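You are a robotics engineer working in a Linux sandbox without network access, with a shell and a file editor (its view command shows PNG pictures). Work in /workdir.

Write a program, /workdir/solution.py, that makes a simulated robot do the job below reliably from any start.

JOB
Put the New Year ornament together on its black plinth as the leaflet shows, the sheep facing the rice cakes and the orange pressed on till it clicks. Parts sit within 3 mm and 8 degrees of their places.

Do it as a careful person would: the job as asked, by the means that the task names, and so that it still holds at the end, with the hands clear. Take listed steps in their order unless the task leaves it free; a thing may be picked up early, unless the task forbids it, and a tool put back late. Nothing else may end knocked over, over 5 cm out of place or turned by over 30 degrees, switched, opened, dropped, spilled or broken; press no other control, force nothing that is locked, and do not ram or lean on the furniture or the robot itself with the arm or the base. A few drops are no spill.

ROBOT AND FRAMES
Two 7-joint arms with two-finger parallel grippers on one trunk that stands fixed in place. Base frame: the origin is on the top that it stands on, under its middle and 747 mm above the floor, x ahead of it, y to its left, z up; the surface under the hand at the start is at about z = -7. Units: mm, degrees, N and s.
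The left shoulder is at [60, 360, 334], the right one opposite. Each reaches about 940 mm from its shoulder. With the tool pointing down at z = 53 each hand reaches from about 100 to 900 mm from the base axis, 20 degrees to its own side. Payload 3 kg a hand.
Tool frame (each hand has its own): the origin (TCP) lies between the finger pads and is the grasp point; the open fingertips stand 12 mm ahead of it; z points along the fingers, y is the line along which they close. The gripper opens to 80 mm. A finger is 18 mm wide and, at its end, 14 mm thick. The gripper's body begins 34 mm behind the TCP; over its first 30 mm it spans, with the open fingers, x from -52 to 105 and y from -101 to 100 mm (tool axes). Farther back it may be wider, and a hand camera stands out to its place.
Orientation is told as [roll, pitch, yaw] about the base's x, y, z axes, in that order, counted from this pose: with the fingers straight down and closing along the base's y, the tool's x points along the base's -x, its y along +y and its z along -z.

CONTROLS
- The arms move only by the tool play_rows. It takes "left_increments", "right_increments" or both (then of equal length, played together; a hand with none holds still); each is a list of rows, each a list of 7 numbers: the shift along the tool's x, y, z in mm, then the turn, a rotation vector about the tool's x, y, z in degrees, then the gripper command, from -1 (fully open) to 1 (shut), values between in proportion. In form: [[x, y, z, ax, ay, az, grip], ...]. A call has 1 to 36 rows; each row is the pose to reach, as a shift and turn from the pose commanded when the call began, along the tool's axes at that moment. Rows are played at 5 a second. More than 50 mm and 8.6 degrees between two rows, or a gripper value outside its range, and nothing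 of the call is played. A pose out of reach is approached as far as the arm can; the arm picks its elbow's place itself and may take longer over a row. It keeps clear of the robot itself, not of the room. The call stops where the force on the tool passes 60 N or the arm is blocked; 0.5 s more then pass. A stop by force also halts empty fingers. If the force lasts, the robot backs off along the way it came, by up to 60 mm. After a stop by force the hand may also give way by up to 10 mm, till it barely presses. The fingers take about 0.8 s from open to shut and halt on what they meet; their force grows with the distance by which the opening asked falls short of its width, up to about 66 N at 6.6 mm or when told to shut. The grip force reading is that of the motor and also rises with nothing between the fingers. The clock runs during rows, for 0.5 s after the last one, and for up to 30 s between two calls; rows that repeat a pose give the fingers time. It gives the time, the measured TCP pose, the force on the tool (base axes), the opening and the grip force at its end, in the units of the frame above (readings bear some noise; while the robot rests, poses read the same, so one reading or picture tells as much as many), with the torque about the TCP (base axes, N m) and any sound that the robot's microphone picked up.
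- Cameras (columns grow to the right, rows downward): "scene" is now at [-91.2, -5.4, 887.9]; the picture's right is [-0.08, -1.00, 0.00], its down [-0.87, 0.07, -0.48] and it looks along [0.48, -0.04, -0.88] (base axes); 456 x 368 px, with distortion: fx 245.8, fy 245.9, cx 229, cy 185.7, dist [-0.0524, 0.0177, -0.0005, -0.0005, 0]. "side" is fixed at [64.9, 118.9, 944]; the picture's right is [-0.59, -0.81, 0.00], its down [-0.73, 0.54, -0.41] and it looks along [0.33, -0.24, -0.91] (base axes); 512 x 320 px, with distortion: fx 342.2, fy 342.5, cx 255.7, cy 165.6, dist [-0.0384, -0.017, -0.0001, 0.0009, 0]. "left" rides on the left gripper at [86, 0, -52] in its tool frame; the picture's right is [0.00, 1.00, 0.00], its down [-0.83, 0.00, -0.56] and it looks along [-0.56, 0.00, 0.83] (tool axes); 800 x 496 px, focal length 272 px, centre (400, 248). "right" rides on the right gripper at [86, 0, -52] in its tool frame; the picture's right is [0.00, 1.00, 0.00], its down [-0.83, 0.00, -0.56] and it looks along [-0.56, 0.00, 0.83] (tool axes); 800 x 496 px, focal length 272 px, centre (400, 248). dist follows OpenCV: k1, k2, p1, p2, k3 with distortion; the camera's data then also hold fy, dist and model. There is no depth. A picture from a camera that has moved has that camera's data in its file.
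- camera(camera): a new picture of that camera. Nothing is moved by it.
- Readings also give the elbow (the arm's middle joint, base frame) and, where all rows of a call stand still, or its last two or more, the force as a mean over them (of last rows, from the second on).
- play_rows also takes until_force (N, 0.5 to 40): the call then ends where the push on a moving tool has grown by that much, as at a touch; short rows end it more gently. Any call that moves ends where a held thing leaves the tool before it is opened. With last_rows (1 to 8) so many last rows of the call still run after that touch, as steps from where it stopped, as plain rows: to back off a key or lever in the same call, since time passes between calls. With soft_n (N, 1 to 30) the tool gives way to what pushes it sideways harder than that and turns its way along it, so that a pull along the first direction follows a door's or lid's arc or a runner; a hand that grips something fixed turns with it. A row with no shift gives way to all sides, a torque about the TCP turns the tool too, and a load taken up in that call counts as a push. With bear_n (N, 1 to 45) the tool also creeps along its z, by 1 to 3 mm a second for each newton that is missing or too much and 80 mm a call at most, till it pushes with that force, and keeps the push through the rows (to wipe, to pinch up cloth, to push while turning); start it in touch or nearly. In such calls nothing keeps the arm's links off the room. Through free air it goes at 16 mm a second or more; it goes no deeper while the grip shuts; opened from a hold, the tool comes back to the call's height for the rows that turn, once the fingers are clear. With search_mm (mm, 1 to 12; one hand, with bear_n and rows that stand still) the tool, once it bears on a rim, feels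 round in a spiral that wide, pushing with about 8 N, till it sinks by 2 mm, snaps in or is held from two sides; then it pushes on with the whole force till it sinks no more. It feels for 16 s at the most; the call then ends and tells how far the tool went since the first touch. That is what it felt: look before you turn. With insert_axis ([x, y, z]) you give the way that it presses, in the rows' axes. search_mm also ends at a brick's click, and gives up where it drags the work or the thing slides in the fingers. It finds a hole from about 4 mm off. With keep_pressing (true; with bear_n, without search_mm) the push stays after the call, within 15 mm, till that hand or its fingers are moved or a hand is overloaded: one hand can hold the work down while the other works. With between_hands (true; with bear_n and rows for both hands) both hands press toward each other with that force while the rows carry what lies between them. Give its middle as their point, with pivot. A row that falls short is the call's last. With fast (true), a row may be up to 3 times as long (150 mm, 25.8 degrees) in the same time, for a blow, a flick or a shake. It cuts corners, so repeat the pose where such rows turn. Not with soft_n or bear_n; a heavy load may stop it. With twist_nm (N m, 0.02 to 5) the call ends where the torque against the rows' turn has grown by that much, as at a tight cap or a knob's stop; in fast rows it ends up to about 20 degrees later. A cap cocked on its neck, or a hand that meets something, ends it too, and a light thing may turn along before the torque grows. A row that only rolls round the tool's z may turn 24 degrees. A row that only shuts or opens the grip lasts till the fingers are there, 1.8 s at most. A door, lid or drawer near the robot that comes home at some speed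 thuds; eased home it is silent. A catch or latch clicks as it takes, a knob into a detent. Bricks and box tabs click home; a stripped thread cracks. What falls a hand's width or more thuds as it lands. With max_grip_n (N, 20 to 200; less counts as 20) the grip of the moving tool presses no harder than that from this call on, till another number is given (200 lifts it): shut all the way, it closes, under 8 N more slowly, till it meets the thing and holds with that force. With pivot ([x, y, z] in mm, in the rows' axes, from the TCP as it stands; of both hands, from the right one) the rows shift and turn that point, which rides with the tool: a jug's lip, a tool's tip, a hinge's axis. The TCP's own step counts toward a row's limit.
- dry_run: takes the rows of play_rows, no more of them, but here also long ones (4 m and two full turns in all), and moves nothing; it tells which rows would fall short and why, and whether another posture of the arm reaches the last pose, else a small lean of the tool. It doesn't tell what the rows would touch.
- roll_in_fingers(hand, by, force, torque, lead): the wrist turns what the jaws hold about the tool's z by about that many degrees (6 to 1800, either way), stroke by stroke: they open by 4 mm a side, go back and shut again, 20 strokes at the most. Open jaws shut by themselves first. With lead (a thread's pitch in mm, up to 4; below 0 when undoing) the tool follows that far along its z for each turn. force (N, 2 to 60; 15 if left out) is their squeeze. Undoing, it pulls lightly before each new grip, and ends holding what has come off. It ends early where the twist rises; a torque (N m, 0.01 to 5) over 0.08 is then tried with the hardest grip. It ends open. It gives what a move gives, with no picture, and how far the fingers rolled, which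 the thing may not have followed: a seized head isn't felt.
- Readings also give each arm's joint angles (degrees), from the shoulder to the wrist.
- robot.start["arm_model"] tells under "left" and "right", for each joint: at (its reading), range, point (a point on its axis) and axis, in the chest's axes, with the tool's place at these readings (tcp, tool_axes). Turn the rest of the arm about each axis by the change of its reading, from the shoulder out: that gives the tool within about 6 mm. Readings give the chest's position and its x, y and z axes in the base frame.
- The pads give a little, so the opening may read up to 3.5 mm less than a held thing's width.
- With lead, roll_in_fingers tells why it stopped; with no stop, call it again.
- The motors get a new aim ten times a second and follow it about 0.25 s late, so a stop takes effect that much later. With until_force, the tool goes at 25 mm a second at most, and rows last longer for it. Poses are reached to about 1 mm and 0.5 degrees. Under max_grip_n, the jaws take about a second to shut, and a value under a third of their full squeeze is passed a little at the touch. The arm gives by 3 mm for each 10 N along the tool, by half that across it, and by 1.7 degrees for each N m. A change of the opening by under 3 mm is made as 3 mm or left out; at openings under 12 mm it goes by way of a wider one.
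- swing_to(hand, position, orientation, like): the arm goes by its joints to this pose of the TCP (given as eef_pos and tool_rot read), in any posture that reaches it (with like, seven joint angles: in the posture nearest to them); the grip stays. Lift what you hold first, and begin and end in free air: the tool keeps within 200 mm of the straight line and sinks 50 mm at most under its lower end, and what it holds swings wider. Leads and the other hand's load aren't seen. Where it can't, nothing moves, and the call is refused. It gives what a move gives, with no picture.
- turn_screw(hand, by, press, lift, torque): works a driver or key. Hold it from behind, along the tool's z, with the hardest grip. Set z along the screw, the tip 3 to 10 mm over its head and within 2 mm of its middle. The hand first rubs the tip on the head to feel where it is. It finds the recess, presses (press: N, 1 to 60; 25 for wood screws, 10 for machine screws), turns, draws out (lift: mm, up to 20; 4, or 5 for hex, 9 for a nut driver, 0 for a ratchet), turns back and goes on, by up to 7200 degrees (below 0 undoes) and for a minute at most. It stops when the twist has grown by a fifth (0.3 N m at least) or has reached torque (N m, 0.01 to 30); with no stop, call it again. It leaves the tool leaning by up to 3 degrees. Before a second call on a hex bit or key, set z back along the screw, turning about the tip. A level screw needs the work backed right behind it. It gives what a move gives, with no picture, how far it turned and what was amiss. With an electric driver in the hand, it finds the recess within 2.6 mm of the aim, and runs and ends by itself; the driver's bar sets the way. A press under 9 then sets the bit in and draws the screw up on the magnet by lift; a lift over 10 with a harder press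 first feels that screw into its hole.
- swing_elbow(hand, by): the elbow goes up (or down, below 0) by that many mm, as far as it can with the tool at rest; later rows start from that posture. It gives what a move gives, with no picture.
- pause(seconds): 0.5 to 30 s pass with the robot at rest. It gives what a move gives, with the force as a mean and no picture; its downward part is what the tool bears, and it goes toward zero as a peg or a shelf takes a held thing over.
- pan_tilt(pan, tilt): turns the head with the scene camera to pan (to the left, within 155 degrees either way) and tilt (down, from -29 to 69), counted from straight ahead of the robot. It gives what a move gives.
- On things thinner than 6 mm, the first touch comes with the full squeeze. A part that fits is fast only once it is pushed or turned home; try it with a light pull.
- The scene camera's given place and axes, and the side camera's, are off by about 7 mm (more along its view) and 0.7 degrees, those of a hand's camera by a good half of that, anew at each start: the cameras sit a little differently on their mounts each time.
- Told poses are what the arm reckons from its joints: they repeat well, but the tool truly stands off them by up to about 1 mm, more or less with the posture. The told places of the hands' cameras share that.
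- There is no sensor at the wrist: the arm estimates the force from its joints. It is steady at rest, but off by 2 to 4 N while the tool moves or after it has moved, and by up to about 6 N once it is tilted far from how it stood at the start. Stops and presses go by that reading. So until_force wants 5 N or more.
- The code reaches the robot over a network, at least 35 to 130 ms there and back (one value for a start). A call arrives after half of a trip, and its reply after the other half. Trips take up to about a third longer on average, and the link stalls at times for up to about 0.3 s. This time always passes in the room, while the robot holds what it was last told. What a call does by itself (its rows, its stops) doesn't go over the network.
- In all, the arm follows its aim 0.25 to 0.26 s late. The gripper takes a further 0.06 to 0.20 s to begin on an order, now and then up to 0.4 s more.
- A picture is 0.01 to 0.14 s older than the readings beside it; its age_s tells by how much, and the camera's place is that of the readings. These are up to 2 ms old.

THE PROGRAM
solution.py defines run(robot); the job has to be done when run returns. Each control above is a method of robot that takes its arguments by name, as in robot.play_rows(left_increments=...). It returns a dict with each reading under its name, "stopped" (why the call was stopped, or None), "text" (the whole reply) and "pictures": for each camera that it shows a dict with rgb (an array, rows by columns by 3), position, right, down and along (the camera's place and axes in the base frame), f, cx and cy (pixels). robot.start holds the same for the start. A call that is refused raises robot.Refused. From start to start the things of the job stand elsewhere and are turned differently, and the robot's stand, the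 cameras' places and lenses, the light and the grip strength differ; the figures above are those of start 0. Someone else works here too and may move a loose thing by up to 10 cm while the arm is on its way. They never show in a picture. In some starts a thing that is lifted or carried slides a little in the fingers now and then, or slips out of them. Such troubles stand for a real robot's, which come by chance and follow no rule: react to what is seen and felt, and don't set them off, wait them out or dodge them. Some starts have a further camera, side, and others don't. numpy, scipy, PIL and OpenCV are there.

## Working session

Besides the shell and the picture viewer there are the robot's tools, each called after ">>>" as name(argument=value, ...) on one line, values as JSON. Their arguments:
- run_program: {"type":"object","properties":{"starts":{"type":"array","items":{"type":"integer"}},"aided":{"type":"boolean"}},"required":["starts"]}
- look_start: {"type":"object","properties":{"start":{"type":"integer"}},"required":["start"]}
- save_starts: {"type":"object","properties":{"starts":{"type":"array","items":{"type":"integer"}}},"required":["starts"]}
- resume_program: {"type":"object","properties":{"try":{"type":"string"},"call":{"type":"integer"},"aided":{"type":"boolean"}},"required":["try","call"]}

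Start 0 reads:
time_s: 0.0
left_eef_pos: [502.6, 214.5, 292.5]
left_tool_rot: [0.0, 0.1, 0.0]
left_force: [0.0, 0.0, 0.0]
left_wrist_torque: [0.0, 0.0, 0.0]
left_finger_gap: 80.0
left_grip_force: 0.1
left_joint angles: [12.7, -11.3, 5.4, 137.4, 1.3, 53.8, 17.2]
left_elbow: [77.0, 348.0, 660.1]
right_eef_pos: [544.6, -264.2, 331.4]
right_tool_rot: [0.0, 0.0, 0.0]
right_force: [0.0, 0.0, 0.0]
right_wrist_torque: [0.0, 0.0, 0.0]
right_finger_gap: 80.0
right_grip_force: 0.0
right_joint angles: [5.2, -9.0, 5.8, 128.9, 1.0, 60.0, 10.4]
right_elbow: [90.9, -349.1, 658.9]
chest position: [0.1, -0.0, 334.1]
chest axes: [[1.0, -0.0004, 0.0], [0.0004, 1.0, 0.0], [0.0, 0.0, 1.0]]
head pan, tilt: [-4.5, 61.3]
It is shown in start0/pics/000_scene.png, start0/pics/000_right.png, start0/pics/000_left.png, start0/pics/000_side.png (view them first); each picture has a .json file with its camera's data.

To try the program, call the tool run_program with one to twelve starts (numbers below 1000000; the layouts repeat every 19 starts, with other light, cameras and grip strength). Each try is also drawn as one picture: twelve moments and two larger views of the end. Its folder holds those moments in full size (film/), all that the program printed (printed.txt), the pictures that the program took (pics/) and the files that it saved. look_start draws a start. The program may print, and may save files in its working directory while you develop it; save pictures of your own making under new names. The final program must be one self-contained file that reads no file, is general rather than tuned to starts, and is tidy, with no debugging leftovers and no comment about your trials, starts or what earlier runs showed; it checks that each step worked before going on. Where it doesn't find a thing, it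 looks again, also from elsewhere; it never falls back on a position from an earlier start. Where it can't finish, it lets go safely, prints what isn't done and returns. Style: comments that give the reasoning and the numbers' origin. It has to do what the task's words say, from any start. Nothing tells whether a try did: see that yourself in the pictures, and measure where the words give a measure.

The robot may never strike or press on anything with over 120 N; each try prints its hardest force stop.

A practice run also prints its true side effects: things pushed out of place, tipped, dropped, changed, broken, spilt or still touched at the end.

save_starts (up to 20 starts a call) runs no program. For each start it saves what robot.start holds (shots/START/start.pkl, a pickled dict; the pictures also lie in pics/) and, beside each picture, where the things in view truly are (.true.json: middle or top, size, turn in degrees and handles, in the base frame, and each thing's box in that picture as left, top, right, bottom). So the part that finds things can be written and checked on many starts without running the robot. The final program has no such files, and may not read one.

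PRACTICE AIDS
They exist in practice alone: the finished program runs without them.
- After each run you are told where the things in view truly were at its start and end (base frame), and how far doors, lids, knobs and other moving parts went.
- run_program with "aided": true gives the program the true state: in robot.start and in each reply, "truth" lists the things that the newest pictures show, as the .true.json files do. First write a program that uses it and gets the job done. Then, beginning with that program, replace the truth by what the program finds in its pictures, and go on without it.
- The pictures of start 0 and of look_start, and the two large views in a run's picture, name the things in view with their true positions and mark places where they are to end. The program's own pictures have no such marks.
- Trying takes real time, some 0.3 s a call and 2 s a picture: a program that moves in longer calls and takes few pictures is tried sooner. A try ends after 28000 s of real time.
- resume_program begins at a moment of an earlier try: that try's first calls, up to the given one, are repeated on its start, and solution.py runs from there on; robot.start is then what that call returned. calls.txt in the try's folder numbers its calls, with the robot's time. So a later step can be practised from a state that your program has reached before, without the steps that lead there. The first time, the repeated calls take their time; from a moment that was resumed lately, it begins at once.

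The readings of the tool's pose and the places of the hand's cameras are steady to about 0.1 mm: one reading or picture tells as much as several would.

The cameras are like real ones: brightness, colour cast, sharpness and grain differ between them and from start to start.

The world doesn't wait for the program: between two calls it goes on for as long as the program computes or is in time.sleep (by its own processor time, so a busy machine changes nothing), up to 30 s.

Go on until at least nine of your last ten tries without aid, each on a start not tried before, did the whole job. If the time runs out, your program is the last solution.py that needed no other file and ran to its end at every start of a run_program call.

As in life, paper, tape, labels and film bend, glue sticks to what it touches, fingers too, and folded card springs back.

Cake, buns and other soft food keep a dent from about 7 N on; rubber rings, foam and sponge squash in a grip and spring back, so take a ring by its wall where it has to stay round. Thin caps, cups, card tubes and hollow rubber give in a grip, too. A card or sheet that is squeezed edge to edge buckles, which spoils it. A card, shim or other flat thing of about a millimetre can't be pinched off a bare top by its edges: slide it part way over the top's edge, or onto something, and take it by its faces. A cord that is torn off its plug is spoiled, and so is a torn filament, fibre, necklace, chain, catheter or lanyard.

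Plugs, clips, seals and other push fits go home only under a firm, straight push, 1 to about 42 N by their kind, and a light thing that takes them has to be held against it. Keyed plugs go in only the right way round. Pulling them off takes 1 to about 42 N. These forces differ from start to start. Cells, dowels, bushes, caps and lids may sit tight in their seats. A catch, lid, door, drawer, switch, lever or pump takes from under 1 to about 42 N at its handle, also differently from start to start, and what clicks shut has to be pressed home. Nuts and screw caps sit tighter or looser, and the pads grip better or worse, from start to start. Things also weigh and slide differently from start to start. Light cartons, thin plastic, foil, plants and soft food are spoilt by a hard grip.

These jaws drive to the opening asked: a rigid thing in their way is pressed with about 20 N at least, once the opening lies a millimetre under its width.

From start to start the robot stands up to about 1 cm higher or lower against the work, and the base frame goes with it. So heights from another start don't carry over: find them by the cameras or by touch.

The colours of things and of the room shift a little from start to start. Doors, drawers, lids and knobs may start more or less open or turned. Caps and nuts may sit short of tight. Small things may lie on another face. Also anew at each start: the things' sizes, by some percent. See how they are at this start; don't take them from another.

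```bash
cd /workdir; ls -laR . | head -60; cat start0/pics/*.json; nproc; python3 -c "import cv2, scipy, numpy; print(cv2.__version__, scipy.__version__, numpy.__version__)"
```

```text
.:
total 16
drwxr-xr-x  4 agent agent 4096 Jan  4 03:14 .
drwxr-xr-x 22 root  root  4096 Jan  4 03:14 ..
drwxr-xr-x  2 agent agent 4096 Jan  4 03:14 pics
drwxr-xr-x  3 agent agent 4096 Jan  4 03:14 start0

./pics:
total 8
drwxr-xr-x 2 agent agent 4096 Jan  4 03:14 .
drwxr-xr-x 4 agent agent 4096 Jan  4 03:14 ..

./start0:
total 12
drwxr-xr-x 3 agent agent 4096 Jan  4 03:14 .
drwxr-xr-x 4 agent agent 4096 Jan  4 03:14 ..
drwxr-xr-x 2 agent agent 4096 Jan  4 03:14 pics

./start0/pics:
total 1672
drwxr-xr-x 2 agent agent   4096 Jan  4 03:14 .
drwxr-xr-x 3 agent agent   4096 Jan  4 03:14 ..
-rw-r--r-- 1 agent agent    192 Jan  1  1970 000_left.json
-rw-r--r-- 1 agent agent 551971 Jan  1  1970 000_left.png
-rw-r--r-- 1 agent agent    192 Jan  1  1970 000_right.json
-rw-r--r-- 1 agent agent 591680 Jan  1  1970 000_right.png
-rw-r--r-- 1 agent agent    275 Jan  1  1970 000_scene.json
-rw-r--r-- 1 agent agent 274102 Jan  1  1970 000_scene.png
-rw-r--r-- 1 agent agent    274 Jan  1  1970 000_side.json
-rw-r--r-- 1 agent agent 263610 Jan  1  1970 000_side.png
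{"position": [416.6, 213.8, 345.0], "right": [0.0001, 1.0, 0.0001], "down": [0.8273, -0.0001, 0.5618], "along": [0.5618, 0.0001, -0.8273], "f": 272.0, "cx": 400.0, "cy": 248.0, "age_s": 0.022}{"position": [458.3, -264.1, 382.6], "right": [0.0007, 1.0, 0.0004], "down": [0.827, -0.0008, 0.5621], "along": [0.5621, -0.0001, -0.827], "f": 272.0, "cx": 400.0, "cy": 248.0, "age_s": 0.027}{"position": [-91.2, -5.4, 887.9], "right": [-0.0788, -0.9969, 0.0], "down": [-0.8744, 0.0691, -0.4802], "along": [0.4787, -0.0378, -0.8772], "f": 245.8, "cx": 229.0, "cy": 185.7, "fy": 245.9, "dist": [-0.0524, 0.0177, -0.0005, -0.0005, 0], "model": "radial", "age_s": 0.045}{"position": [64.9, 118.9, 944.0], "right": [-0.5914, -0.8064, 0.0], "down": [-0.7342, 0.5385, -0.4135], "along": [0.3334, -0.2445, -0.9105], "f": 342.2, "cx": 255.7, "cy": 165.6, "fy": 342.5, "dist": [-0.0384, -0.017, -0.0001, 0.0009, 0], "model": "radial", "age_s": 0.121}2
4.12.0 1.16.1 2.3.5
```

View /workdir/start0/pics/000_scene.png

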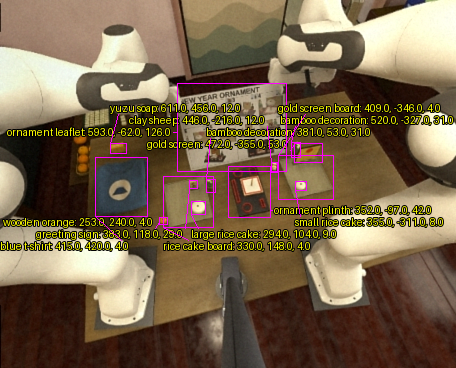

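View /workdir/start0/pics/000_right.png

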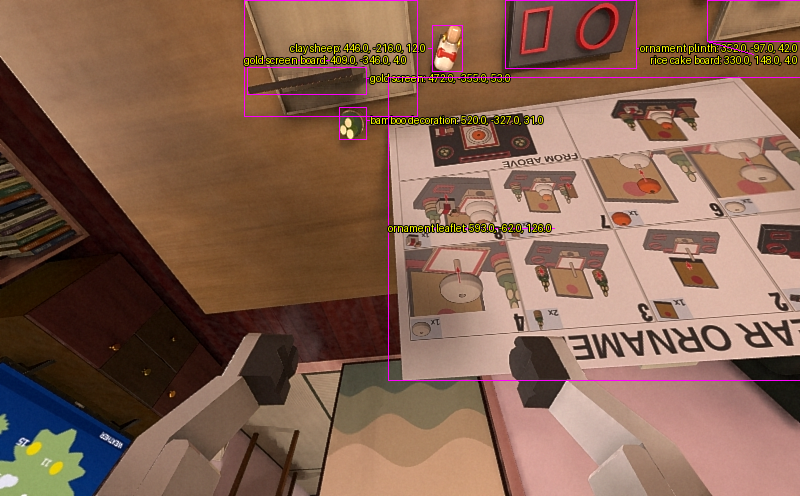

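View /workdir/start0/pics/000_left.png

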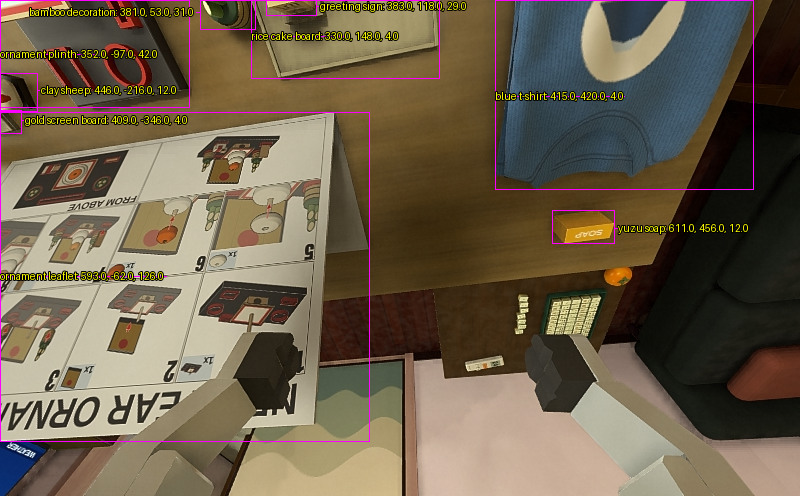

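View /workdir/start0/pics/000_side.png

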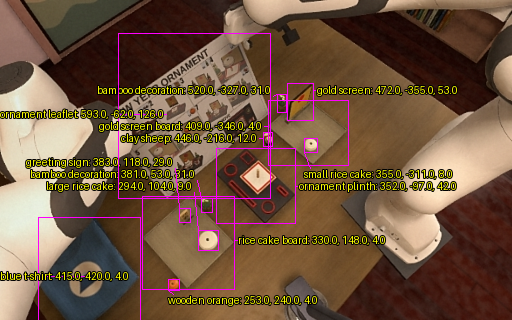

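>>> save_starts(starts=[0,1,2,3,4,5,6,7,8,9,10,11,12,13,14,15,16,17,18])

```text
shots/0: start.pkl, pics/000_scene.true.json, pics/000_right.true.json, pics/000_left.true.json, pics/000_side.true.json
shots/1: start.pkl, pics/000_scene.true.json, pics/000_right.true.json, pics/000_left.true.json, pics/000_side.true.json
shots/2: start.pkl, pics/000_scene.true.json, pics/000_right.true.json, pics/000_left.true.json, pics/000_side.true.json
shots/3: start.pkl, pics/000_scene.true.json, pics/000_right.true.json, pics/000_left.true.json, pics/000_side.true.json
shots/4: start.pkl, pics/000_scene.true.json, pics/000_right.true.json, pics/000_left.true.json, pics/000_side.true.json
shots/5: start.pkl, pics/000_scene.true.json, pics/000_right.true.json, pics/000_left.true.json, pics/000_side.true.json
shots/6: start.pkl, pics/000_scene.true.json, pics/000_right.true.json, pics/000_left.true.json, pics/000_side.true.json
shots/7: start.pkl, 
shots/8: start.pkl, pics/000_scene.true.json, pics/000_right.true.json, pics/000_left.true.json, pics/000_side.true.json
shots/9: start.pkl, pics/000_scene.true.json, pics/000_right.true.json, pics/000_left.true.json, pics/000_side.true.json
shots/10: start.pkl, pics/000_scene.true.json, pics/000_right.true.json, pics/000_left.true.json, pics/000_side.true.json
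shots/11: start.pkl, 
shots/12: start.pkl, pics/000_scene.true.json, pics/000_right.true.json, pics/000_left.true.json, pics/000_side.true.json
shots/13: start.pkl, pics/000_scene.true.json, pics/000_right.true.json, pics/000_left.true.json, pics/000_side.true.json
shots/14: start.pkl, 
shots/15: start.pkl, pics/000_scene.true.json, pics/000_right.true.json, pics/000_left.true.json, pics/000_side.true.json
shots/16: start.pkl, pics/000_scene.true.json, pics/000_right.true.json, pics/000_left.true.json, pics/000_side.true.json
shots/17: start.pkl, 
shots/18: start.pkl, pics/000_scene.true.json, pics/000_right.true.json, pics/000_left.true.json, pics/000_side.true.json
```

```bash
cd /workdir; ls -R shots/0 shots/7; cat shots/0/pics/000_scene.true.json; python3 -c "
import pickle
d=pickle.load(open('shots/0/start.pkl','rb'))
for k,v in d.items():
    if k=='pictures':
        for c,p in v.items(): print(c,{a:(b.shape if hasattr(b,'shape') and a=='rgb' else b) for a,b in p.items()})
    else: print(k,v)
"
```

```text
shots/0:
pics
start.pkl

shots/0/pics:
000_left.json
000_left.png
000_left.true.json
000_right.json
000_right.png
000_right.true.json
000_scene.json
000_scene.png
000_scene.true.json
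000_side.json
000_side.png
000_side.true.json

shots/7:
pics
start.pkl

shots/7/pics:
000_left.json
000_left.png
000_right.json
000_right.png
000_scene.json
000_scene.png
000_side.json
000_side.png
{"time_s": 0.0, "things": [{"name": "ornament plinth", "centre": [352.0, -97.0, 42.0], "size": [207.0, 122.0, 98.0], "yaw": 7.0, "tilt": 0, "foot_top_z": [-7.0, 91.0], "box": [228, 166, 270, 217]}, {"name": "large rice cake", "centre": [294.0, 104.0, 9.0], "size": [53.0, 53.0, 22.0], "yaw": -81.0, "tilt": 0, "foot_top_z": [-1.0, 20.0], "box": [191, 201, 205, 214]}, {"name": "small rice cake", "centre": [355.0, -311.0, 8.0], "size": [41.0, 41.0, 18.0], "yaw": -81.0, "tilt": 0, "foot_top_z": [-1.0, 16.0], "box": [295, 181, 306, 190]}, {"name": "gold screen", "centre": [472.0, -355.0, 53.0], "size": [94.0, 6.0, 108.0], "yaw": -81.0, "tilt": 0, "foot_top_z": [-1.0, 107.0], "box": [294, 143, 322, 162]}, {"name": "bamboo decoration", "centre": [381.0, 53.0, 31.0], "size": [30.0, 30.0, 76.0], "yaw": 26.0, "tilt": 0, "foot_top_z": [-7.0, 69.0], "box": [206, 179, 215, 192]}, {"name": "bamboo decoration", "centre": [520.0, -327.0, 31.0], "size": [30.0, 30.0, 76.0], "yaw": -40.0, "tilt": 0, "foot_top_z": [-7.0, 69.0], "box": [291, 142, 300, 157]}, {"name": "greeting sign", "centre": [383.0, 118.0, 29.0], "size": [26.0, 6.0, 60.0], "yaw": -81.0, "tilt": 0, "foot_top_z": [-1.0, 59.0], "box": [189, 180, 197, 188]}, {"name": "clay sheep", "centre": [446.0, -216.0, 12.0], "size": [40.0, 21.0, 38.0], "yaw": -15.0, "tilt": 0, "foot_top_z": [-7.0, 31.0], "box": [271, 162, 277, 172]}, {"name": "wooden orange", "centre": [253.0, 240.0, 4.0], "size": [28.0, 28.0, 23.0], "yaw": 164.0, "tilt": 0, "foot_top_z": [-7.0, 16.0], "box": [159, 217, 167, 224]}, {"name": "ornament leaflet", "centre": [593.0,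 -62.0, 126.0], "size": [420.0, 193.0, 265.0], "yaw": -82.0, "tilt": 0, "foot_top_z": [-7.0, 258.0], "box": [177, 83, 286, 171]}, {"name": "rice cake board", "centre": [330.0, 148.0, 4.0], "size": [169.0, 188.0, 23.0], "yaw": -81.0, "tilt": 0, "foot_top_z": [-7.0, 16.0], "box": [163, 176, 213, 227]}, {"name": "blue t-shirt", "centre": [415.0, 420.0, 4.0], "corners": [[510.0, 538.0, 0.0], [295.0, 497.0, 4.0], [322.0, 306.0, 2.0], [543.0, 330.0, -5.0]], "top_z": 24.0, "own_corners": [[530.0, 462.0, 4.0], [540.0, 396.0, 1.0], [455.0, 353.0, 2.0], [435.0, 497.0, 4.0]], "lies_open": 0.27, "neck": [537.0, 441.0, 0.0], "box": [95, 157, 147, 216]}, {"name": "gold screen board", "centre": [409.0, -346.0, 4.0], "size": [169.0, 188.0, 23.0], "yaw": -81.0, "tilt": 0, "foot_top_z": [-7.0, 16.0], "box": [278, 155, 333, 199]}, {"name": "yuzu soap", "centre": [611.0, 456.0, 12.0], "size": [58.0, 38.0, 23.0], "yaw": -81.0, "tilt": 90, "foot_top_z": [-7.0, 31.0], "box": [110, 143, 126, 153]}]}stopped None
text time_s: 0.0
left_eef_pos: [502.6, 214.5, 292.5]
left_tool_rot: [0.0, 0.1, 0.0]
left_force: [0.0, 0.0, 0.0]
left_wrist_torque: [0.0, 0.0, 0.0]
left_finger_gap: 80.0
left_grip_force: 0.1
left_joint angles: [12.7, -11.3, 5.4, 137.4, 1.3, 53.8, 17.2]
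left_elbow: [77.0, 348.0, 660.1]
right_eef_pos: [544.6, -264.2, 331.4]
right_tool_rot: [0.0, 0.0, 0.0]
right_force: [0.0, 0.0, 0.0]
right_wrist_torque: [0.0, 0.0, 0.0]
right_finger_gap: 80.0
right_grip_force: 0.0
right_joint angles: [5.2, -9.0, 5.8, 128.9, 1.0, 60.0, 10.4]
right_elbow: [90.9, -349.1, 658.9]
chest position: [0.1, -0.0, 334.1]
chest axes: [[1.0, -0.0004, 0.0], [0.0004, 1.0, 0.0], [0.0, 0.0, 1.0]]
head pan, tilt: [-4.5, 61.3]
time_s 0.0
left_eef_pos [502.6, 214.5, 292.5]
left_tool_rot [0.0, 0.1, 0.0]
left_force [0.0, 0.0, 0.0]
left_wrist_torque [0.0, 0.0, 0.0]
left_finger_gap 80.0
left_grip_force 0.1
left_joint angles [12.7, -11.3, 5.4, 137.4, 1.3, 53.8, 17.2]
left_elbow [77.0, 348.0, 660.1]
right_eef_pos [544.6, -264.2, 331.4]
right_tool_rot [0.0, 0.0, 0.0]
right_force [0.0, 0.0, 0.0]
right_wrist_torque [0.0, 0.0, 0.0]
right_finger_gap 80.0
right_grip_force 0.0
right_joint angles [5.2, -9.0, 5.8, 128.9, 1.0, 60.0, 10.4]
right_elbow [90.9, -349.1, 658.9]
chest position [0.1, -0.0, 334.1]
chest axes [[1.0, -0.0004, 0.0], [0.0004, 1.0, 0.0], [0.0, 0.0, 1.0]]
head pan, tilt [-4.5, 61.3]
scene {'position': array([-91.2,  -5.4, 887.9]), 'right': array([-0.0788, -0.9969,  0.    ]), 'down': array([-0.8744,  0.0691, -0.4802]), 'along': array([ 0.4787, -0.0378, -0.8772]), 'f': 245.8, 'cx': 229.0, 'cy': 185.7, 'fy': 245.9, 'dist': array([-0.0524,  0.0177, -0.0005, -0.0005,  0.    ]), 'model': 'radial', 'age_s': 0.045, 'rgb': (368, 456, 3)}
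right {'position': array([ 458.3, -264.1,  382.6]), 'right': array([7.e-04, 1.e+00, 4.e-04]), 'down': array([ 8.270e-01, -8.000e-04,  5.621e-01]), 'along': array([ 5.621e-01, -1.000e-04, -8.270e-01]), 'f': 272.0, 'cx': 400.0, 'cy': 248.0, 'age_s': 0.027, 'rgb': (496, 800, 3)}
left {'position': array([416.6, 213.8, 345. ]), 'right': array([1.e-04, 1.e+00, 1.e-04]), 'down': array([ 8.273e-01, -1.000e-04,  5.618e-01]), 'along': array([ 5.618e-01,  1.000e-04, -8.273e-01]), 'f': 272.0, 'cx': 400.0, 'cy': 248.0, 'age_s': 0.022, 'rgb': (496, 800, 3)}
side {'position': array([ 64.9, 118.9, 944. ]), 'right': array([-0.5914, -0.8064,  0.    ]), 'down': array([-0.7342,  0.5385, -0.4135]), 'along': array([ 0.3334, -0.2445, -0.9105]), 'f': 342.2, 'cx': 255.7, 'cy': 165.6, 'fy': 342.5, 'dist': array([-0.0384, -0.017 , -0.0001,  0.0009,  0.    ]), 'model': 'radial', 'age_s': 0.121, 'rgb': (320, 512, 3)}
arm_model {'left': {'at': [12.65, -11.27, 5.39, 137.44, 1.35, 53.83, 17.17], 'range': [[-164.0, 164.0], [-99.0, 99.0], [-164.0, 164.0], [6.0, 174.0], [-164.0, 164.0], [-33.0, 179.0], [-209.0, 119.0]], 'point': [[60.0, 360.0, 0.0], [60.0, 360.0, 0.0], [-0.2, 373.5, 309.9], [76.7, 348.3, 326.0], [418.7, 240.7, 165.7], [418.7, 240.7, 165.7], [502.6, 214.7, 58.6]], 'axis': [[0.0, 0.0, -1.0], [0.219, 0.9757, 0.0], [0.1906, -0.0428, -0.9807], [0.308, 0.9512, 0.0184], [-0.7708, 0.2382, 0.5908], [0.2948, 0.9556, -0.0006], [0.001, 0.0003, 1.0]], 'slides': [False, False, False, False, False, False, False], 'tcp': [502.5, 214.7, -41.4], 'tool_axes': [[-1.0, -0.0004, 0.001], [-0.0004, 1.0, -0.0003], [-0.001, -0.0003, -1.0]]}, 'right': {'at': [5.25, -8.97, 5.75, 128.95, 1.03, 60.01, 10.43], 'range': [[-164.0, 164.0], [-99.0, 99.0], [-164.0, 164.0], [6.0, 174.0], [-164.0, 164.0], [-33.0, 179.0], [-209.0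, 119.0]], 'point': [[60.0, -360.0, 0.0], [60.0, -360.0, 0.0], [10.9, -364.5, 312.2], [90.9, -348.9, 325.0], [458.2, -279.9, 204.3], [458.2, -279.9, 204.3], [544.8, -264.0, 97.3]], 'axis': [[0.0, 0.0, 1.0], [-0.0914, 0.9958, 0.0], [-0.1553, -0.0143, 0.9878], [-0.1896, 0.9817, -0.0156], [0.8517, 0.1565, -0.5002], [-0.1807, 0.9835, 0.0], [-0.0004, -0.0001, -1.0]], 'slides': [False, False, False, False, False, False, False], 'tcp': [544.7, -264.0, -2.7], 'tool_axes': [[-1.0, 0.0004, 0.0004], [0.0004, 1.0, -0.0001], [-0.0004, -0.0001, -1.0]]}}
```

>>> look_start(start=1)

```text
time_s: 0.0
left_eef_pos: [339.3, 399.3, 318.2]
left_tool_rot: [0.0, 0.0, 0.0]
left_force: [0.0, 0.0, 0.0]
left_wrist_torque: [0.0, 0.0, 0.0]
left_finger_gap: 80.0
left_grip_force: 0.1
left_joint angles: [0.0, -50.9, -7.6, 163.3, -6.3, 67.5, -2.3]
left_elbow: [-133.9, 371.0, 597.1]
right_eef_pos: [638.3, 13.9, 288.2]
right_tool_rot: [0.1, 0.0, 0.0]
right_force: [0.0, 0.0, 0.0]
right_wrist_torque: [0.0, 0.0, 0.0]
right_finger_gap: 80.0
right_grip_force: 0.0
right_joint angles: [28.9, 27.0, 4.8, 87.5, -2.4, 65.6, 34.3]
right_elbow: [246.0, -249.0, 578.0]
chest position: [0.1, 0.1, 334.1]
chest axes: [[1.0, 0.0, 0.0], [0.0, 1.0, 0.0], [0.0, 0.0, 1.0]]
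head pan, tilt: [8.4, 64.3]
pictures: runs/002_start1/pics/000_scene.png, runs/002_start1/pics/000_right.png, runs/002_start1/pics/000_left.png, runs/002_start1/pics/000_side.png
```

```bash
cd /workdir; mkdir -p v; python3 -c "
import json,glob
for s in range(19):
    seen={}
    for f in glob.glob(f'shots/{s}/pics/*.true.json'):
        for t in json.load(open(f))['things']:
            seen[(t['name'],tuple(t['centre']))]=t
    print('---',s)
    for k,t in sorted(seen.items()):
        print('  ',t['name'],t['centre'],t.get('size'),t.get('yaw'),t.get('tilt'),t.get('foot_top_z'), {a:b for a,b in t.items() if a not in ('name','centre','size','yaw','tilt','foot_top_z','box','corners','own_corners')})
"
python3 -c "
from PIL import Image
ims=[Image.open(f'shots/{s}/pics/000_scene.png') for s in range(19)]
print([i.size for i in ims])
W=Image.new('RGB',(456*4,368*5))
for k,i in enumerate(ims): W.paste(i,((k%4)*456,(k//4)*368))
W.save('v/scenes.png')
"
```

```text
--- 0
   bamboo decoration [381.0, 53.0, 31.0] [30.0, 30.0, 76.0] 26.0 0 [-7.0, 69.0] {}
   bamboo decoration [520.0, -327.0, 31.0] [30.0, 30.0, 76.0] -40.0 0 [-7.0, 69.0] {}
   blue t-shirt [415.0, 420.0, 4.0] None None None None {'top_z': 24.0, 'lies_open': 0.27, 'neck': [537.0, 441.0, 0.0]}
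   clay sheep [446.0, -216.0, 12.0] [40.0, 21.0, 38.0] -15.0 0 [-7.0, 31.0] {}
   gold screen [472.0, -355.0, 53.0] [94.0, 6.0, 108.0] -81.0 0 [-1.0, 107.0] {}
   gold screen board [409.0, -346.0, 4.0] [169.0, 188.0, 23.0] -81.0 0 [-7.0, 16.0] {}
   greeting sign [383.0, 118.0, 29.0] [26.0, 6.0, 60.0] -81.0 0 [-1.0, 59.0] {}
   large rice cake [294.0, 104.0, 9.0] [53.0, 53.0, 22.0] -81.0 0 [-1.0, 20.0] {}
   ornament leaflet [593.0, -62.0, 126.0] [420.0, 193.0, 265.0] -82.0 0 [-7.0, 258.0] {}
   ornament plinth [352.0, -97.0, 42.0] [207.0, 122.0, 98.0] 7.0 0 [-7.0, 91.0] {}
   rice cake board [330.0, 148.0, 4.0] [169.0, 188.0, 23.0] -81.0 0 [-7.0, 16.0] {}
   small rice cake [355.0, -311.0, 8.0] [41.0, 41.0, 18.0] -81.0 0 [-1.0, 16.0] {}
   wooden orange [253.0, 240.0, 4.0] [28.0, 28.0, 23.0] 164.0 0 [-7.0, 16.0] {}
   yuzu soap [611.0, 456.0, 12.0] [58.0, 38.0, 23.0] -81.0 90 [-7.0, 31.0] {}
--- 1
   bamboo decoration [292.0, 417.0, 37.0] [32.0, 32.0, 79.0] 134.0 0 [-2.0, 77.0] {}
   bamboo decoration [536.0, -224.0, 13.0] [32.0, 32.0, 79.0] -90.0 90 [-9.0, 35.0] {}
   blue t-shirt [368.0, 582.0, 9.0] None None None None {'top_z': 29.0, 'lies_open': 0.27, 'neck': [490.0, 606.0, 5.0]}
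   clay sheep [374.0, -139.0, 23.0] [41.0, 22.0, 39.0] 100.0 0 [4.0, 43.0] {}
   gold screen [428.0, -187.0, 60.0] [99.0, 6.0, 113.0] -84.0 0 [4.0, 117.0] {}
   gold screen board [362.0, -174.0, 9.0] [178.0, 197.0, 24.0] -84.0 0 [-2.0, 21.0] {}
   greeting sign [345.0, 278.0, 35.0] [28.0, 6.0, 63.0] -80.0 0 [4.0, 67.0] {}
   large rice cake [253.0, 262.0, 15.0] [55.0, 55.0, 23.0] -80.0 0 [4.0, 26.0] {}
   ornament leaflet [553.0, 99.0, 130.0] [420.0, 193.0, 265.0] -82.0 0 [-2.0, 263.0] {}
   ornament plinth [216.0, 79.0, 49.0] [217.0, 128.0, 103.0] 108.0 0 [-2.0, 100.0] {}
   rice cake board [289.0, 309.0, 9.0] [178.0, 197.0, 24.0] -80.0 0 [-2.0, 21.0] {}
   small rice cake [308.0, -136.0, 13.0] [43.0, 43.0, 19.0] -84.0 0 [4.0, 22.0] {}
   wooden orange [305.0, 134.0, 11.0] [30.0, 30.0, 24.0] 82.0 136 [-10.0, 33.0] {}
   yuzu soap [563.0, 622.0, 9.0] [61.0, 40.0, 23.0] -80.0 0 [-2.0, 21.0] {}
--- 2
   bamboo decoration [259.0, 258.0, 33.0] [31.0, 31.0, 79.0] 109.0 0 [-7.0, 72.0] {}
   bamboo decoration [453.0, -492.0, 9.0] [31.0, 31.0, 79.0] -169.0 90 [-13.0, 30.0] {}
   blue t-shirt [504.0, 406.0, 4.0] None None None None {'top_z': 25.0, 'lies_open': 0.27, 'neck': [628.0, 401.0, 1.0]}
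   clay sheep [292.0, -253.0, 13.0] [41.0, 21.0, 39.0] 52.0 0 [-7.0, 32.0] {}
   gold screen [385.0, -365.0, 55.0] [98.0, 6.0, 112.0] -77.0 0 [-1.0, 112.0] {}
   gold screen board [319.0, -360.0, 5.0] [176.0, 195.0, 23.0] -77.0 0 [-7.0, 17.0] {}
   greeting sign [402.0, 108.0, 30.0] [27.0, 6.0, 63.0] -105.0 0 [-1.0, 62.0] {}
   large rice cake [312.0, 132.0, 10.0] [55.0, 55.0, 22.0] -105.0 0 [-1.0, 22.0] {}
   ornament leaflet [571.0, -104.0, 126.0] [420.0, 193.0, 265.0] -93.0 0 [-7.0, 259.0] {}
   ornament plinth [288.0, -88.0, 44.0] [215.0, 127.0, 102.0] 165.0 0 [-7.0, 95.0] {}
   rice cake board [365.0, 158.0, 5.0] [176.0, 195.0, 23.0] -105.0 0 [-7.0, 17.0] {}
   small rice cake [262.0, -328.0, 8.0] [43.0, 43.0, 19.0] -77.0 0 [-1.0, 18.0] {}
   wooden orange [342.0, 45.0, 5.0] [29.0, 29.0, 23.0] 48.0 0 [-7.0, 17.0] {}
   yuzu soap [703.0, 400.0, 5.0] [60.0, 39.0, 24.0] -93.0 0 [-7.0, 17.0] {}
--- 3
   bamboo decoration [240.0, 126.0, 32.0] [31.0, 31.0, 77.0] -6.0 0 [-6.0, 71.0] {}
   bamboo decoration [300.0, -310.0, 38.0] [31.0, 31.0, 77.0] 163.0 0 [-1.0, 77.0] {}
   blue t-shirt [379.0, 498.0, 5.0] None None None None {'top_z': 25.0, 'lies_open': 0.27, 'neck': [503.0, 510.0, 1.0]}
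   clay sheep [317.0, -366.0, 13.0] [40.0, 21.0, 38.0] -3.0 0 [-6.0, 32.0] {}
   gold screen [383.0, -279.0, 54.0] [96.0, 6.0, 110.0] -85.0 0 [-1.0, 110.0] {}
   gold screen board [319.0, -265.0, 5.0] [173.0, 192.0, 23.0] -85.0 0 [-6.0, 17.0] {}
   greeting sign [327.0, 199.0, 30.0] [27.0, 6.0, 61.0] -85.0 0 [-1.0, 61.0] {}
   large rice cake [236.0, 191.0, 10.0] [54.0, 54.0, 22.0] -85.0 0 [-1.0, 21.0] {}
   ornament leaflet [520.0, -70.0, 126.0] [420.0, 193.0, 265.0] -86.0 0 [-6.0, 259.0] {}
   ornament plinth [265.0, -60.0, 43.0] [211.0, 125.0, 100.0] -150.0 0 [-6.0, 93.0] {}
   small rice cake [267.0, -226.0, 8.0] [42.0, 42.0, 18.0] -85.0 0 [-1.0, 18.0] {}
   wooden orange [300.0, 131.0, 5.0] [29.0, 29.0, 23.0] 171.0 0 [-6.0, 17.0] {}
   yuzu soap [577.0, 520.0, 6.0] [56.0, 37.0, 25.0] -85.0 0 [-6.0, 18.0] {}
--- 4
   bamboo decoration [298.0, 304.0, 35.0] [30.0, 30.0, 76.0] -76.0 0 [-3.0, 73.0] {}
   bamboo decoration [315.0, -359.0, 41.0] [30.0, 30.0, 76.0] -33.0 0 [3.0, 79.0] {}
   blue t-shirt [544.0, 423.0, 9.0] None None None None {'top_z': 29.0, 'lies_open': 0.27, 'neck': [668.0, 406.0, 5.0]}
   clay sheep [229.0, -389.0, 22.0] [40.0, 21.0, 38.0] 8.0 0 [3.0, 41.0] {}
   gold screen [361.0, -331.0, 57.0] [94.0, 6.0, 109.0] -86.0 0 [3.0, 112.0] {}
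   greeting sign [424.0, 145.0, 33.0] [26.0, 6.0, 60.0] -98.0 0 [3.0, 63.0] {}
   large rice cake [335.0, 158.0, 14.0] [53.0, 53.0, 22.0] -98.0 0 [3.0, 25.0] {}
   ornament leaflet [569.0, -64.0, 130.0] [420.0, 193.0, 265.0] -101.0 0 [-3.0, 263.0] {}
   ornament plinth [318.0, 1.0, 47.0] [208.0, 123.0, 98.0] 164.0 0 [-3.0, 96.0] {}
   rice cake board [383.0, 189.0, 9.0] [170.0, 189.0, 23.0] -98.0 0 [-3.0, 20.0] {}
   small rice cake [249.0, -276.0, 12.0] [42.0, 42.0, 18.0] -86.0 0 [3.0, 21.0] {}
   wooden orange [507.0, 255.0, 9.0] [28.0, 28.0, 23.0] 15.0 0 [-3.0, 20.0] {}
   yuzu soap [742.0, 399.0, 27.0] [59.0, 39.0, 23.0] 85.0 90 [-3.0, 56.0] {}
--- 5
   bamboo decoration [259.0, 98.0, 38.0] [31.0, 31.0, 79.0] -4.0 0 [-1.0, 78.0] {}
   bamboo decoration [419.0, -360.0, 44.0] [31.0, 31.0, 79.0] 95.0 0 [5.0, 83.0] {}
   blue t-shirt [325.0, 483.0, 10.0] None None None None {'top_z': 30.0, 'lies_open': 0.27, 'neck': [445.0, 516.0, 6.0]}
   clay sheep [412.0, -305.0, 24.0] [41.0, 22.0, 39.0] 22.0 0 [5.0, 44.0] {}
   gold screen [467.0, -310.0, 61.0] [98.0, 6.0, 113.0] -73.0 0 [5.0, 117.0] {}
   gold screen board [401.0, -309.0, 11.0] [176.0, 196.0, 23.0] -73.0 0 [-1.0, 22.0] {}
   greeting sign [321.0, 198.0, 36.0] [27.0, 6.0, 63.0] -75.0 0 [5.0, 67.0] {}
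   large rice cake [231.0, 174.0, 16.0] [55.0, 55.0, 23.0] -75.0 0 [5.0, 27.0] {}
   ornament leaflet [545.0, 35.0, 131.0] [420.0, 193.0, 265.0] -75.0 0 [-1.0, 264.0] {}
   ornament plinth [290.0, -69.0, 50.0] [215.0, 127.0, 102.0] -36.0 0 [-1.0, 101.0] {}
   rice cake board [264.0, 223.0, 11.0] [176.0, 196.0, 23.0] -75.0 0 [-1.0, 22.0] {}
   small rice cake [341.0, -281.0, 14.0] [43.0, 43.0, 19.0] -73.0 0 [5.0, 23.0] {}
   wooden orange [370.0, 302.0, 11.0] [29.0, 29.0, 23.0] 77.0 0 [-1.0, 22.0] {}
   yuzu soap [516.0, 538.0, 12.0] [56.0, 37.0, 26.0] -75.0 0 [-1.0, 25.0] {}
--- 6
   bamboo decoration [255.0, 242.0, 40.0] [30.0, 30.0, 76.0] -170.0 0 [2.0, 78.0] {}
   bamboo decoration [438.0, -337.0, 40.0] [30.0, 30.0, 76.0] 97.0 0 [2.0, 78.0] {}
   blue t-shirt [414.0, 499.0, 8.0] None None None None {'top_z': 28.0, 'lies_open': 0.27, 'neck': [537.0, 519.0, 4.0]}
   clay sheep [429.0, -228.0, 21.0] [40.0, 21.0, 38.0] -28.0 0 [2.0, 40.0] {}
   gold screen [472.0, -298.0, 56.0] [94.0, 6.0, 108.0] -86.0 0 [2.0, 111.0] {}
   gold screen board [410.0, -283.0, 8.0] [170.0, 188.0, 23.0] -86.0 0 [-3.0, 19.0] {}
   greeting sign [383.0, 176.0, 32.0] [26.0, 6.0, 60.0] -81.0 0 [2.0, 63.0] {}
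   large rice cake [295.0, 161.0, 13.0] [53.0, 53.0, 22.0] -81.0 0 [2.0, 24.0] {}
   ornament leaflet [592.0, 2.0, 129.0] [420.0, 193.0, 265.0] -79.0 0 [-3.0, 262.0] {}
   ornament plinth [274.0, -64.0, 46.0] [207.0, 122.0, 98.0] -106.0 0 [-3.0, 95.0] {}
   rice cake board [330.0, 205.0, 8.0] [170.0, 188.0, 23.0] -81.0 0 [-3.0, 19.0] {}
   small rice cake [360.0, -244.0, 11.0] [41.0, 41.0, 18.0] -86.0 0 [2.0, 20.0] {}
   wooden orange [345.0, 308.0, 8.0] [28.0, 28.0, 23.0] 33.0 0 [-3.0, 19.0] {}
   yuzu soap [610.0, 534.0, 8.0] [57.0, 37.0, 23.0] -81.0 0 [-3.0, 20.0] {}
--- 7
--- 8
   bamboo decoration [272.0, -228.0, 37.0] [30.0, 30.0, 76.0] 168.0 0 [-1.0, 75.0] {}
   bamboo decoration [433.0, 329.0, 37.0] [30.0, 30.0, 76.0] -157.0 0 [-1.0, 75.0] {}
   blue t-shirt [603.0, 525.0, 5.0] None None None None {'top_z': 25.0, 'lies_open': 0.27, 'neck': [724.0, 494.0, 1.0]}
   clay sheep [186.0, -242.0, 18.0] [40.0, 21.0, 38.0] 71.0 0 [-1.0, 37.0] {}
   gold screen [321.0, -231.0, 53.0] [94.0, 6.0, 108.0] -99.0 0 [-1.0, 107.0] {}
   greeting sign [440.0, 248.0, 29.0] [26.0, 6.0, 60.0] -106.0 0 [-1.0, 59.0] {}
   large rice cake [354.0, 273.0, 10.0] [53.0, 53.0, 22.0] -106.0 0 [-1.0, 21.0] {}
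   ornament leaflet [572.0, 70.0, 126.0] [420.0, 193.0, 265.0] -104.0 0 [-7.0, 259.0] {}
   ornament plinth [285.0, 75.0, 42.0] [207.0, 123.0, 98.0] -159.0 0 [-7.0, 91.0] {}
   rice cake board [405.0, 297.0, 5.0] [170.0, 189.0, 23.0] -106.0 0 [-7.0, 16.0] {}
   small rice cake [224.0, -152.0, 8.0] [41.0, 41.0, 18.0] -99.0 0 [-1.0, 17.0] {}
   wooden orange [350.0, 380.0, 10.0] [28.0, 28.0, 23.0] 35.0 0 [-1.0, 22.0] {}
--- 9
   bamboo decoration [236.0, -386.0, 36.0] [31.0, 31.0, 79.0] -136.0 0 [-4.0, 75.0] {}
   bamboo decoration [345.0, 248.0, 42.0] [31.0, 31.0, 79.0] -8.0 0 [2.0, 81.0] {}
   blue t-shirt [453.0, 466.0, 7.0] None None None None {'top_z': 28.0, 'lies_open': 0.27, 'neck': [577.0, 467.0, 4.0]}
   clay sheep [333.0, -251.0, 22.0] [41.0, 22.0, 39.0] -133.0 0 [2.0, 41.0] {}
   gold screen [370.0, -312.0, 59.0] [98.0, 6.0, 113.0] -95.0 0 [2.0, 115.0] {}
   gold screen board [309.0, -286.0, 8.0] [177.0, 196.0, 24.0] -95.0 0 [-4.0, 20.0] {}
   greeting sign [374.0, 172.0, 34.0] [27.0, 6.0, 63.0] -90.0 0 [2.0, 65.0] {}
   large rice cake [281.0, 172.0, 13.0] [55.0, 55.0, 23.0] -90.0 0 [2.0, 25.0] {}
   ornament leaflet [544.0, -40.0, 129.0] [420.0, 193.0, 265.0] -90.0 0 [-4.0, 262.0] {}
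   ornament plinth [251.0, -52.0, 47.0] [216.0, 128.0, 102.0] 103.0 0 [-4.0, 98.0] {}
   rice cake board [325.0, 211.0, 8.0] [177.0, 196.0, 24.0] -90.0 0 [-4.0, 20.0] {}
   small rice cake [264.0, -238.0, 12.0] [43.0, 43.0, 19.0] -95.0 0 [2.0, 21.0] {}
   wooden orange [402.0, 251.0, 14.0] [29.0, 29.0, 24.0] 45.0 0 [2.0, 26.0] {}
   yuzu soap [652.0, 470.0, 9.0] [61.0, 40.0, 25.0] -90.0 0 [-4.0, 21.0] {}
--- 10
   bamboo decoration [178.0, 89.0, 32.0] [32.0, 32.0, 80.0] -77.0 0 [-9.0, 72.0] {}
   bamboo decoration [442.0, -402.0, 32.0] [32.0, 32.0, 80.0] -80.0 0 [-9.0, 72.0] {}
   clay sheep [369.0, -347.0, 17.0] [42.0, 22.0, 40.0] 68.0 0 [-3.0, 37.0] {}
   gold screen [430.0, -302.0, 55.0] [100.0, 6.0, 115.0] -53.0 0 [-3.0, 112.0] {}
   gold screen board [366.0, -325.0, 3.0] [180.0, 200.0, 24.0] -53.0 0 [-9.0, 15.0] {}
   greeting sign [336.0, 154.0, 29.0] [28.0, 6.0, 64.0] -66.0 0 [-3.0, 61.0] {}
   large rice cake [249.0, 115.0, 9.0] [56.0, 56.0, 23.0] -66.0 0 [-3.0, 20.0] {}
   ornament leaflet [542.0, -27.0, 124.0] [420.0, 193.0, 265.0] -78.0 0 [-9.0, 257.0] {}
   ornament plinth [225.0, -92.0, 43.0] [220.0, 130.0, 104.0] -77.0 0 [-9.0, 95.0] {}
   small rice cake [299.0, -319.0, 7.0] [44.0, 44.0, 19.0] -53.0 0 [-3.0, 16.0] {}
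   wooden orange [187.0, 197.0, 9.0] [30.0, 30.0, 24.0] -166.0 0 [-3.0, 21.0] {}
--- 11
--- 12
   bamboo decoration [162.0, 259.0, 33.0] [31.0, 31.0, 78.0] -146.0 0 [-6.0, 72.0] {}
   bamboo decoration [329.0, -332.0, 39.0] [31.0, 31.0, 78.0] -26.0 0 [0.0, 78.0] {}
   blue t-shirt [380.0, 499.0, 5.0] None None None None {'top_z': 25.0, 'lies_open': 0.27, 'neck': [504.0, 511.0, 1.0]}
   clay sheep [201.0, -202.0, 13.0] [41.0, 21.0, 39.0] -44.0 0 [-6.0, 33.0] {}
   gold screen [369.0, -313.0, 56.0] [97.0, 6.0, 112.0] -100.0 0 [0.0, 111.0] {}
   greeting sign [321.0, 189.0, 31.0] [27.0, 6.0, 62.0] -97.0 0 [0.0, 62.0] {}
   large rice cake [229.0, 200.0, 11.0] [54.0, 54.0, 22.0] -97.0 0 [0.0, 22.0] {}
   ornament leaflet [518.0, 4.0, 127.0] [420.0, 193.0, 265.0] -85.0 0 [-6.0, 259.0] {}
   ornament plinth [260.0, -5.0, 44.0] [213.0, 126.0, 101.0] -127.0 0 [-6.0, 95.0] {}
   rice cake board [277.0, 234.0, 6.0] [175.0, 194.0, 23.0] -97.0 0 [-6.0, 17.0] {}
   small rice cake [270.0, -232.0, 9.0] [43.0, 43.0, 18.0] -100.0 0 [0.0, 18.0] {}
   wooden orange [356.0, 328.0, 6.0] [29.0, 29.0, 23.0] 24.0 0 [-6.0, 17.0] {}
   yuzu soap [578.0, 521.0, 6.0] [61.0, 40.0, 23.0] -85.0 0 [-6.0, 17.0] {}
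--- 13
   bamboo decoration [331.0, 275.0, 33.0] [32.0, 32.0, 80.0] 3.0 0 [-7.0, 72.0] {}
   bamboo decoration [398.0, -225.0, 33.0] [32.0, 32.0, 80.0] 62.0 0 [-7.0, 72.0] {}
   blue t-shirt [459.0, 430.0, 4.0] None None None None {'top_z': 24.0, 'lies_open': 0.27, 'neck': [584.0, 433.0, 0.0]}
   clay sheep [268.0, -406.0, 18.0] [42.0, 22.0, 40.0] -171.0 0 [-1.0, 38.0] {}
   gold screen [402.0, -399.0, 56.0] [99.0, 6.0, 114.0] -95.0 0 [-1.0, 113.0] {}
   greeting sign [388.0, 114.0, 30.0] [28.0, 6.0, 63.0] -89.0 0 [-1.0, 62.0] {}
   large rice cake [293.0, 112.0, 10.0] [55.0, 55.0, 23.0] -89.0 0 [-1.0, 21.0] {}
   ornament leaflet [565.0, -67.0, 125.0] [420.0, 193.0, 265.0] -88.0 0 [-7.0, 258.0] {}
   ornament plinth [299.0, -70.0, 44.0] [218.0, 129.0, 103.0] -145.0 0 [-7.0, 96.0] {}
   rice cake board [337.0, 153.0, 5.0] [178.0, 198.0, 24.0] -89.0 0 [-7.0, 16.0] {}
   small rice cake [294.0, -326.0, 8.0] [44.0, 44.0, 19.0] -95.0 0 [-1.0, 17.0] {}
   wooden orange [397.0, 190.0, 10.0] [30.0, 30.0, 24.0] -105.0 0 [-1.0, 22.0] {}
   yuzu soap [658.0, 437.0, 4.0] [58.0, 38.0, 23.0] -89.0 0 [-7.0, 16.0] {}
--- 14
--- 15
   bamboo decoration [455.0, -258.0, 38.0] [32.0, 32.0, 80.0] -82.0 0 [-1.0, 78.0] {}
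   bamboo decoration [465.0, 285.0, 38.0] [32.0, 32.0, 80.0] -149.0 0 [-1.0, 78.0] {}
   blue t-shirt [482.0, 507.0, 10.0] None None None None {'top_z': 30.0, 'lies_open': 0.27, 'neck': [606.0, 506.0, 6.0]}
   clay sheep [232.0, -178.0, 18.0] [42.0, 22.0, 40.0] -63.0 0 [-1.0, 38.0] {}
   gold screen [370.0, -190.0, 61.0] [99.0, 6.0, 114.0] -1.0 0 [4.0, 118.0] {}
   greeting sign [393.0, 299.0, 36.0] [28.0, 6.0, 63.0] -1.0 0 [4.0, 68.0] {}
   large rice cake [392.0, 205.0, 16.0] [55.0, 55.0, 23.0] -1.0 0 [4.0, 27.0] {}
   ornament leaflet [575.0, 21.0, 131.0] [420.0, 193.0, 265.0] -94.0 0 [-1.0, 264.0] {}
   ornament plinth [273.0, 44.0, 50.0] [218.0, 129.0, 103.0] -3.0 0 [-1.0, 101.0] {}
   rice cake board [353.0, 250.0, 10.0] [178.0, 198.0, 24.0] -1.0 0 [-1.0, 22.0] {}
   small rice cake [304.0, -303.0, 14.0] [44.0, 44.0, 19.0] -1.0 0 [4.0, 23.0] {}
   wooden orange [245.0, 309.0, 10.0] [30.0, 30.0, 24.0] -76.0 0 [-1.0, 22.0] {}
   yuzu soap [681.0, 508.0, 10.0] [55.0, 36.0, 23.0] -91.0 0 [-1.0, 21.0] {}
--- 16
   bamboo decoration [176.0, -221.0, 30.0] [30.0, 30.0, 75.0] 171.0 0 [-8.0, 67.0] {}
   bamboo decoration [418.0, 443.0, 30.0] [30.0, 30.0, 75.0] -96.0 0 [-8.0, 67.0] {}
   blue t-shirt [570.0, 565.0, 3.0] None None None None {'top_z': 24.0, 'lies_open': 0.27, 'neck': [690.0, 535.0, 0.0]}
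   clay sheep [253.0, -114.0, 17.0] [39.0, 20.0, 37.0] -56.0 0 [-2.0, 35.0] {}
   gold screen [294.0, -154.0, 51.0] [93.0, 6.0, 107.0] -109.0 0 [-2.0, 105.0] {}
   greeting sign [403.0, 279.0, 28.0] [26.0, 6.0, 60.0] -108.0 0 [-2.0, 57.0] {}
   large rice cake [319.0, 306.0, 9.0] [52.0, 52.0, 21.0] -108.0 0 [-2.0, 19.0] {}
   ornament leaflet [543.0, 74.0, 125.0] [420.0, 193.0, 265.0] -107.0 0 [-8.0, 258.0] {}
   ornament plinth [285.0, 115.0, 41.0] [205.0, 121.0, 97.0] 17.0 0 [-8.0, 89.0] {}
   rice cake board [370.0, 328.0, 3.0] [167.0, 186.0, 22.0] -108.0 0 [-8.0, 15.0] {}
   small rice cake [212.0, -63.0, 7.0] [41.0, 41.0, 18.0] -109.0 0 [-2.0, 16.0] {}
   wooden orange [496.0, 344.0, 4.0] [28.0, 28.0, 22.0] -174.0 0 [-8.0, 15.0] {}
   yuzu soap [764.0, 519.0, 5.0] [61.0, 40.0, 26.0] -104.0 0 [-8.0, 18.0] {}
--- 17
--- 18
   bamboo decoration [194.0, 181.0, 39.0] [31.0, 31.0, 78.0] 112.0 0 [0.0, 77.0] {}
   bamboo decoration [367.0, -399.0, 44.0] [31.0, 31.0, 78.0] 140.0 0 [6.0, 83.0] {}
   blue t-shirt [375.0, 403.0, 11.0] None None None None {'top_z': 31.0, 'lies_open': 0.27, 'neck': [497.0, 431.0, 7.0]}
   clay sheep [439.0, -443.0, 25.0] [41.0, 21.0, 39.0] 31.0 0 [6.0, 44.0] {}
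   gold screen [484.0, -396.0, 61.0] [97.0, 6.0, 111.0] -85.0 0 [6.0, 117.0] {}
   gold screen board [420.0, -382.0, 11.0] [174.0, 193.0, 23.0] -85.0 0 [0.0, 23.0] {}
   greeting sign [357.0, 88.0, 36.0] [27.0, 6.0, 62.0] -89.0 0 [6.0, 67.0] {}
   large rice cake [265.0, 87.0, 17.0] [54.0, 54.0, 22.0] -89.0 0 [6.0, 28.0] {}
   ornament leaflet [577.0, -71.0, 132.0] [420.0, 193.0, 265.0] -77.0 0 [0.0, 265.0] {}
   ornament plinth [294.0, -125.0, 50.0] [212.0, 126.0, 100.0] 103.0 0 [0.0, 100.0] {}
   small rice cake [368.0, -344.0, 15.0] [42.0, 42.0, 18.0] -85.0 0 [6.0, 24.0] {}
   wooden orange [301.0, 172.0, 17.0] [29.0, 29.0, 23.0] 170.0 0 [6.0, 29.0] {}
   yuzu soap [569.0, 450.0, 29.0] [58.0, 38.0, 23.0] 109.0 90 [0.0, 58.0] {}
[(456, 368), (456, 368), (456, 368), (456, 368), (456, 368), (456, 368), (456, 368), (456, 368), (456, 368), (456, 368), (456, 368), (456, 368), (456, 368), (456, 368), (456, 368), (456, 368), (456, 368), (456, 368), (456, 368)]
```

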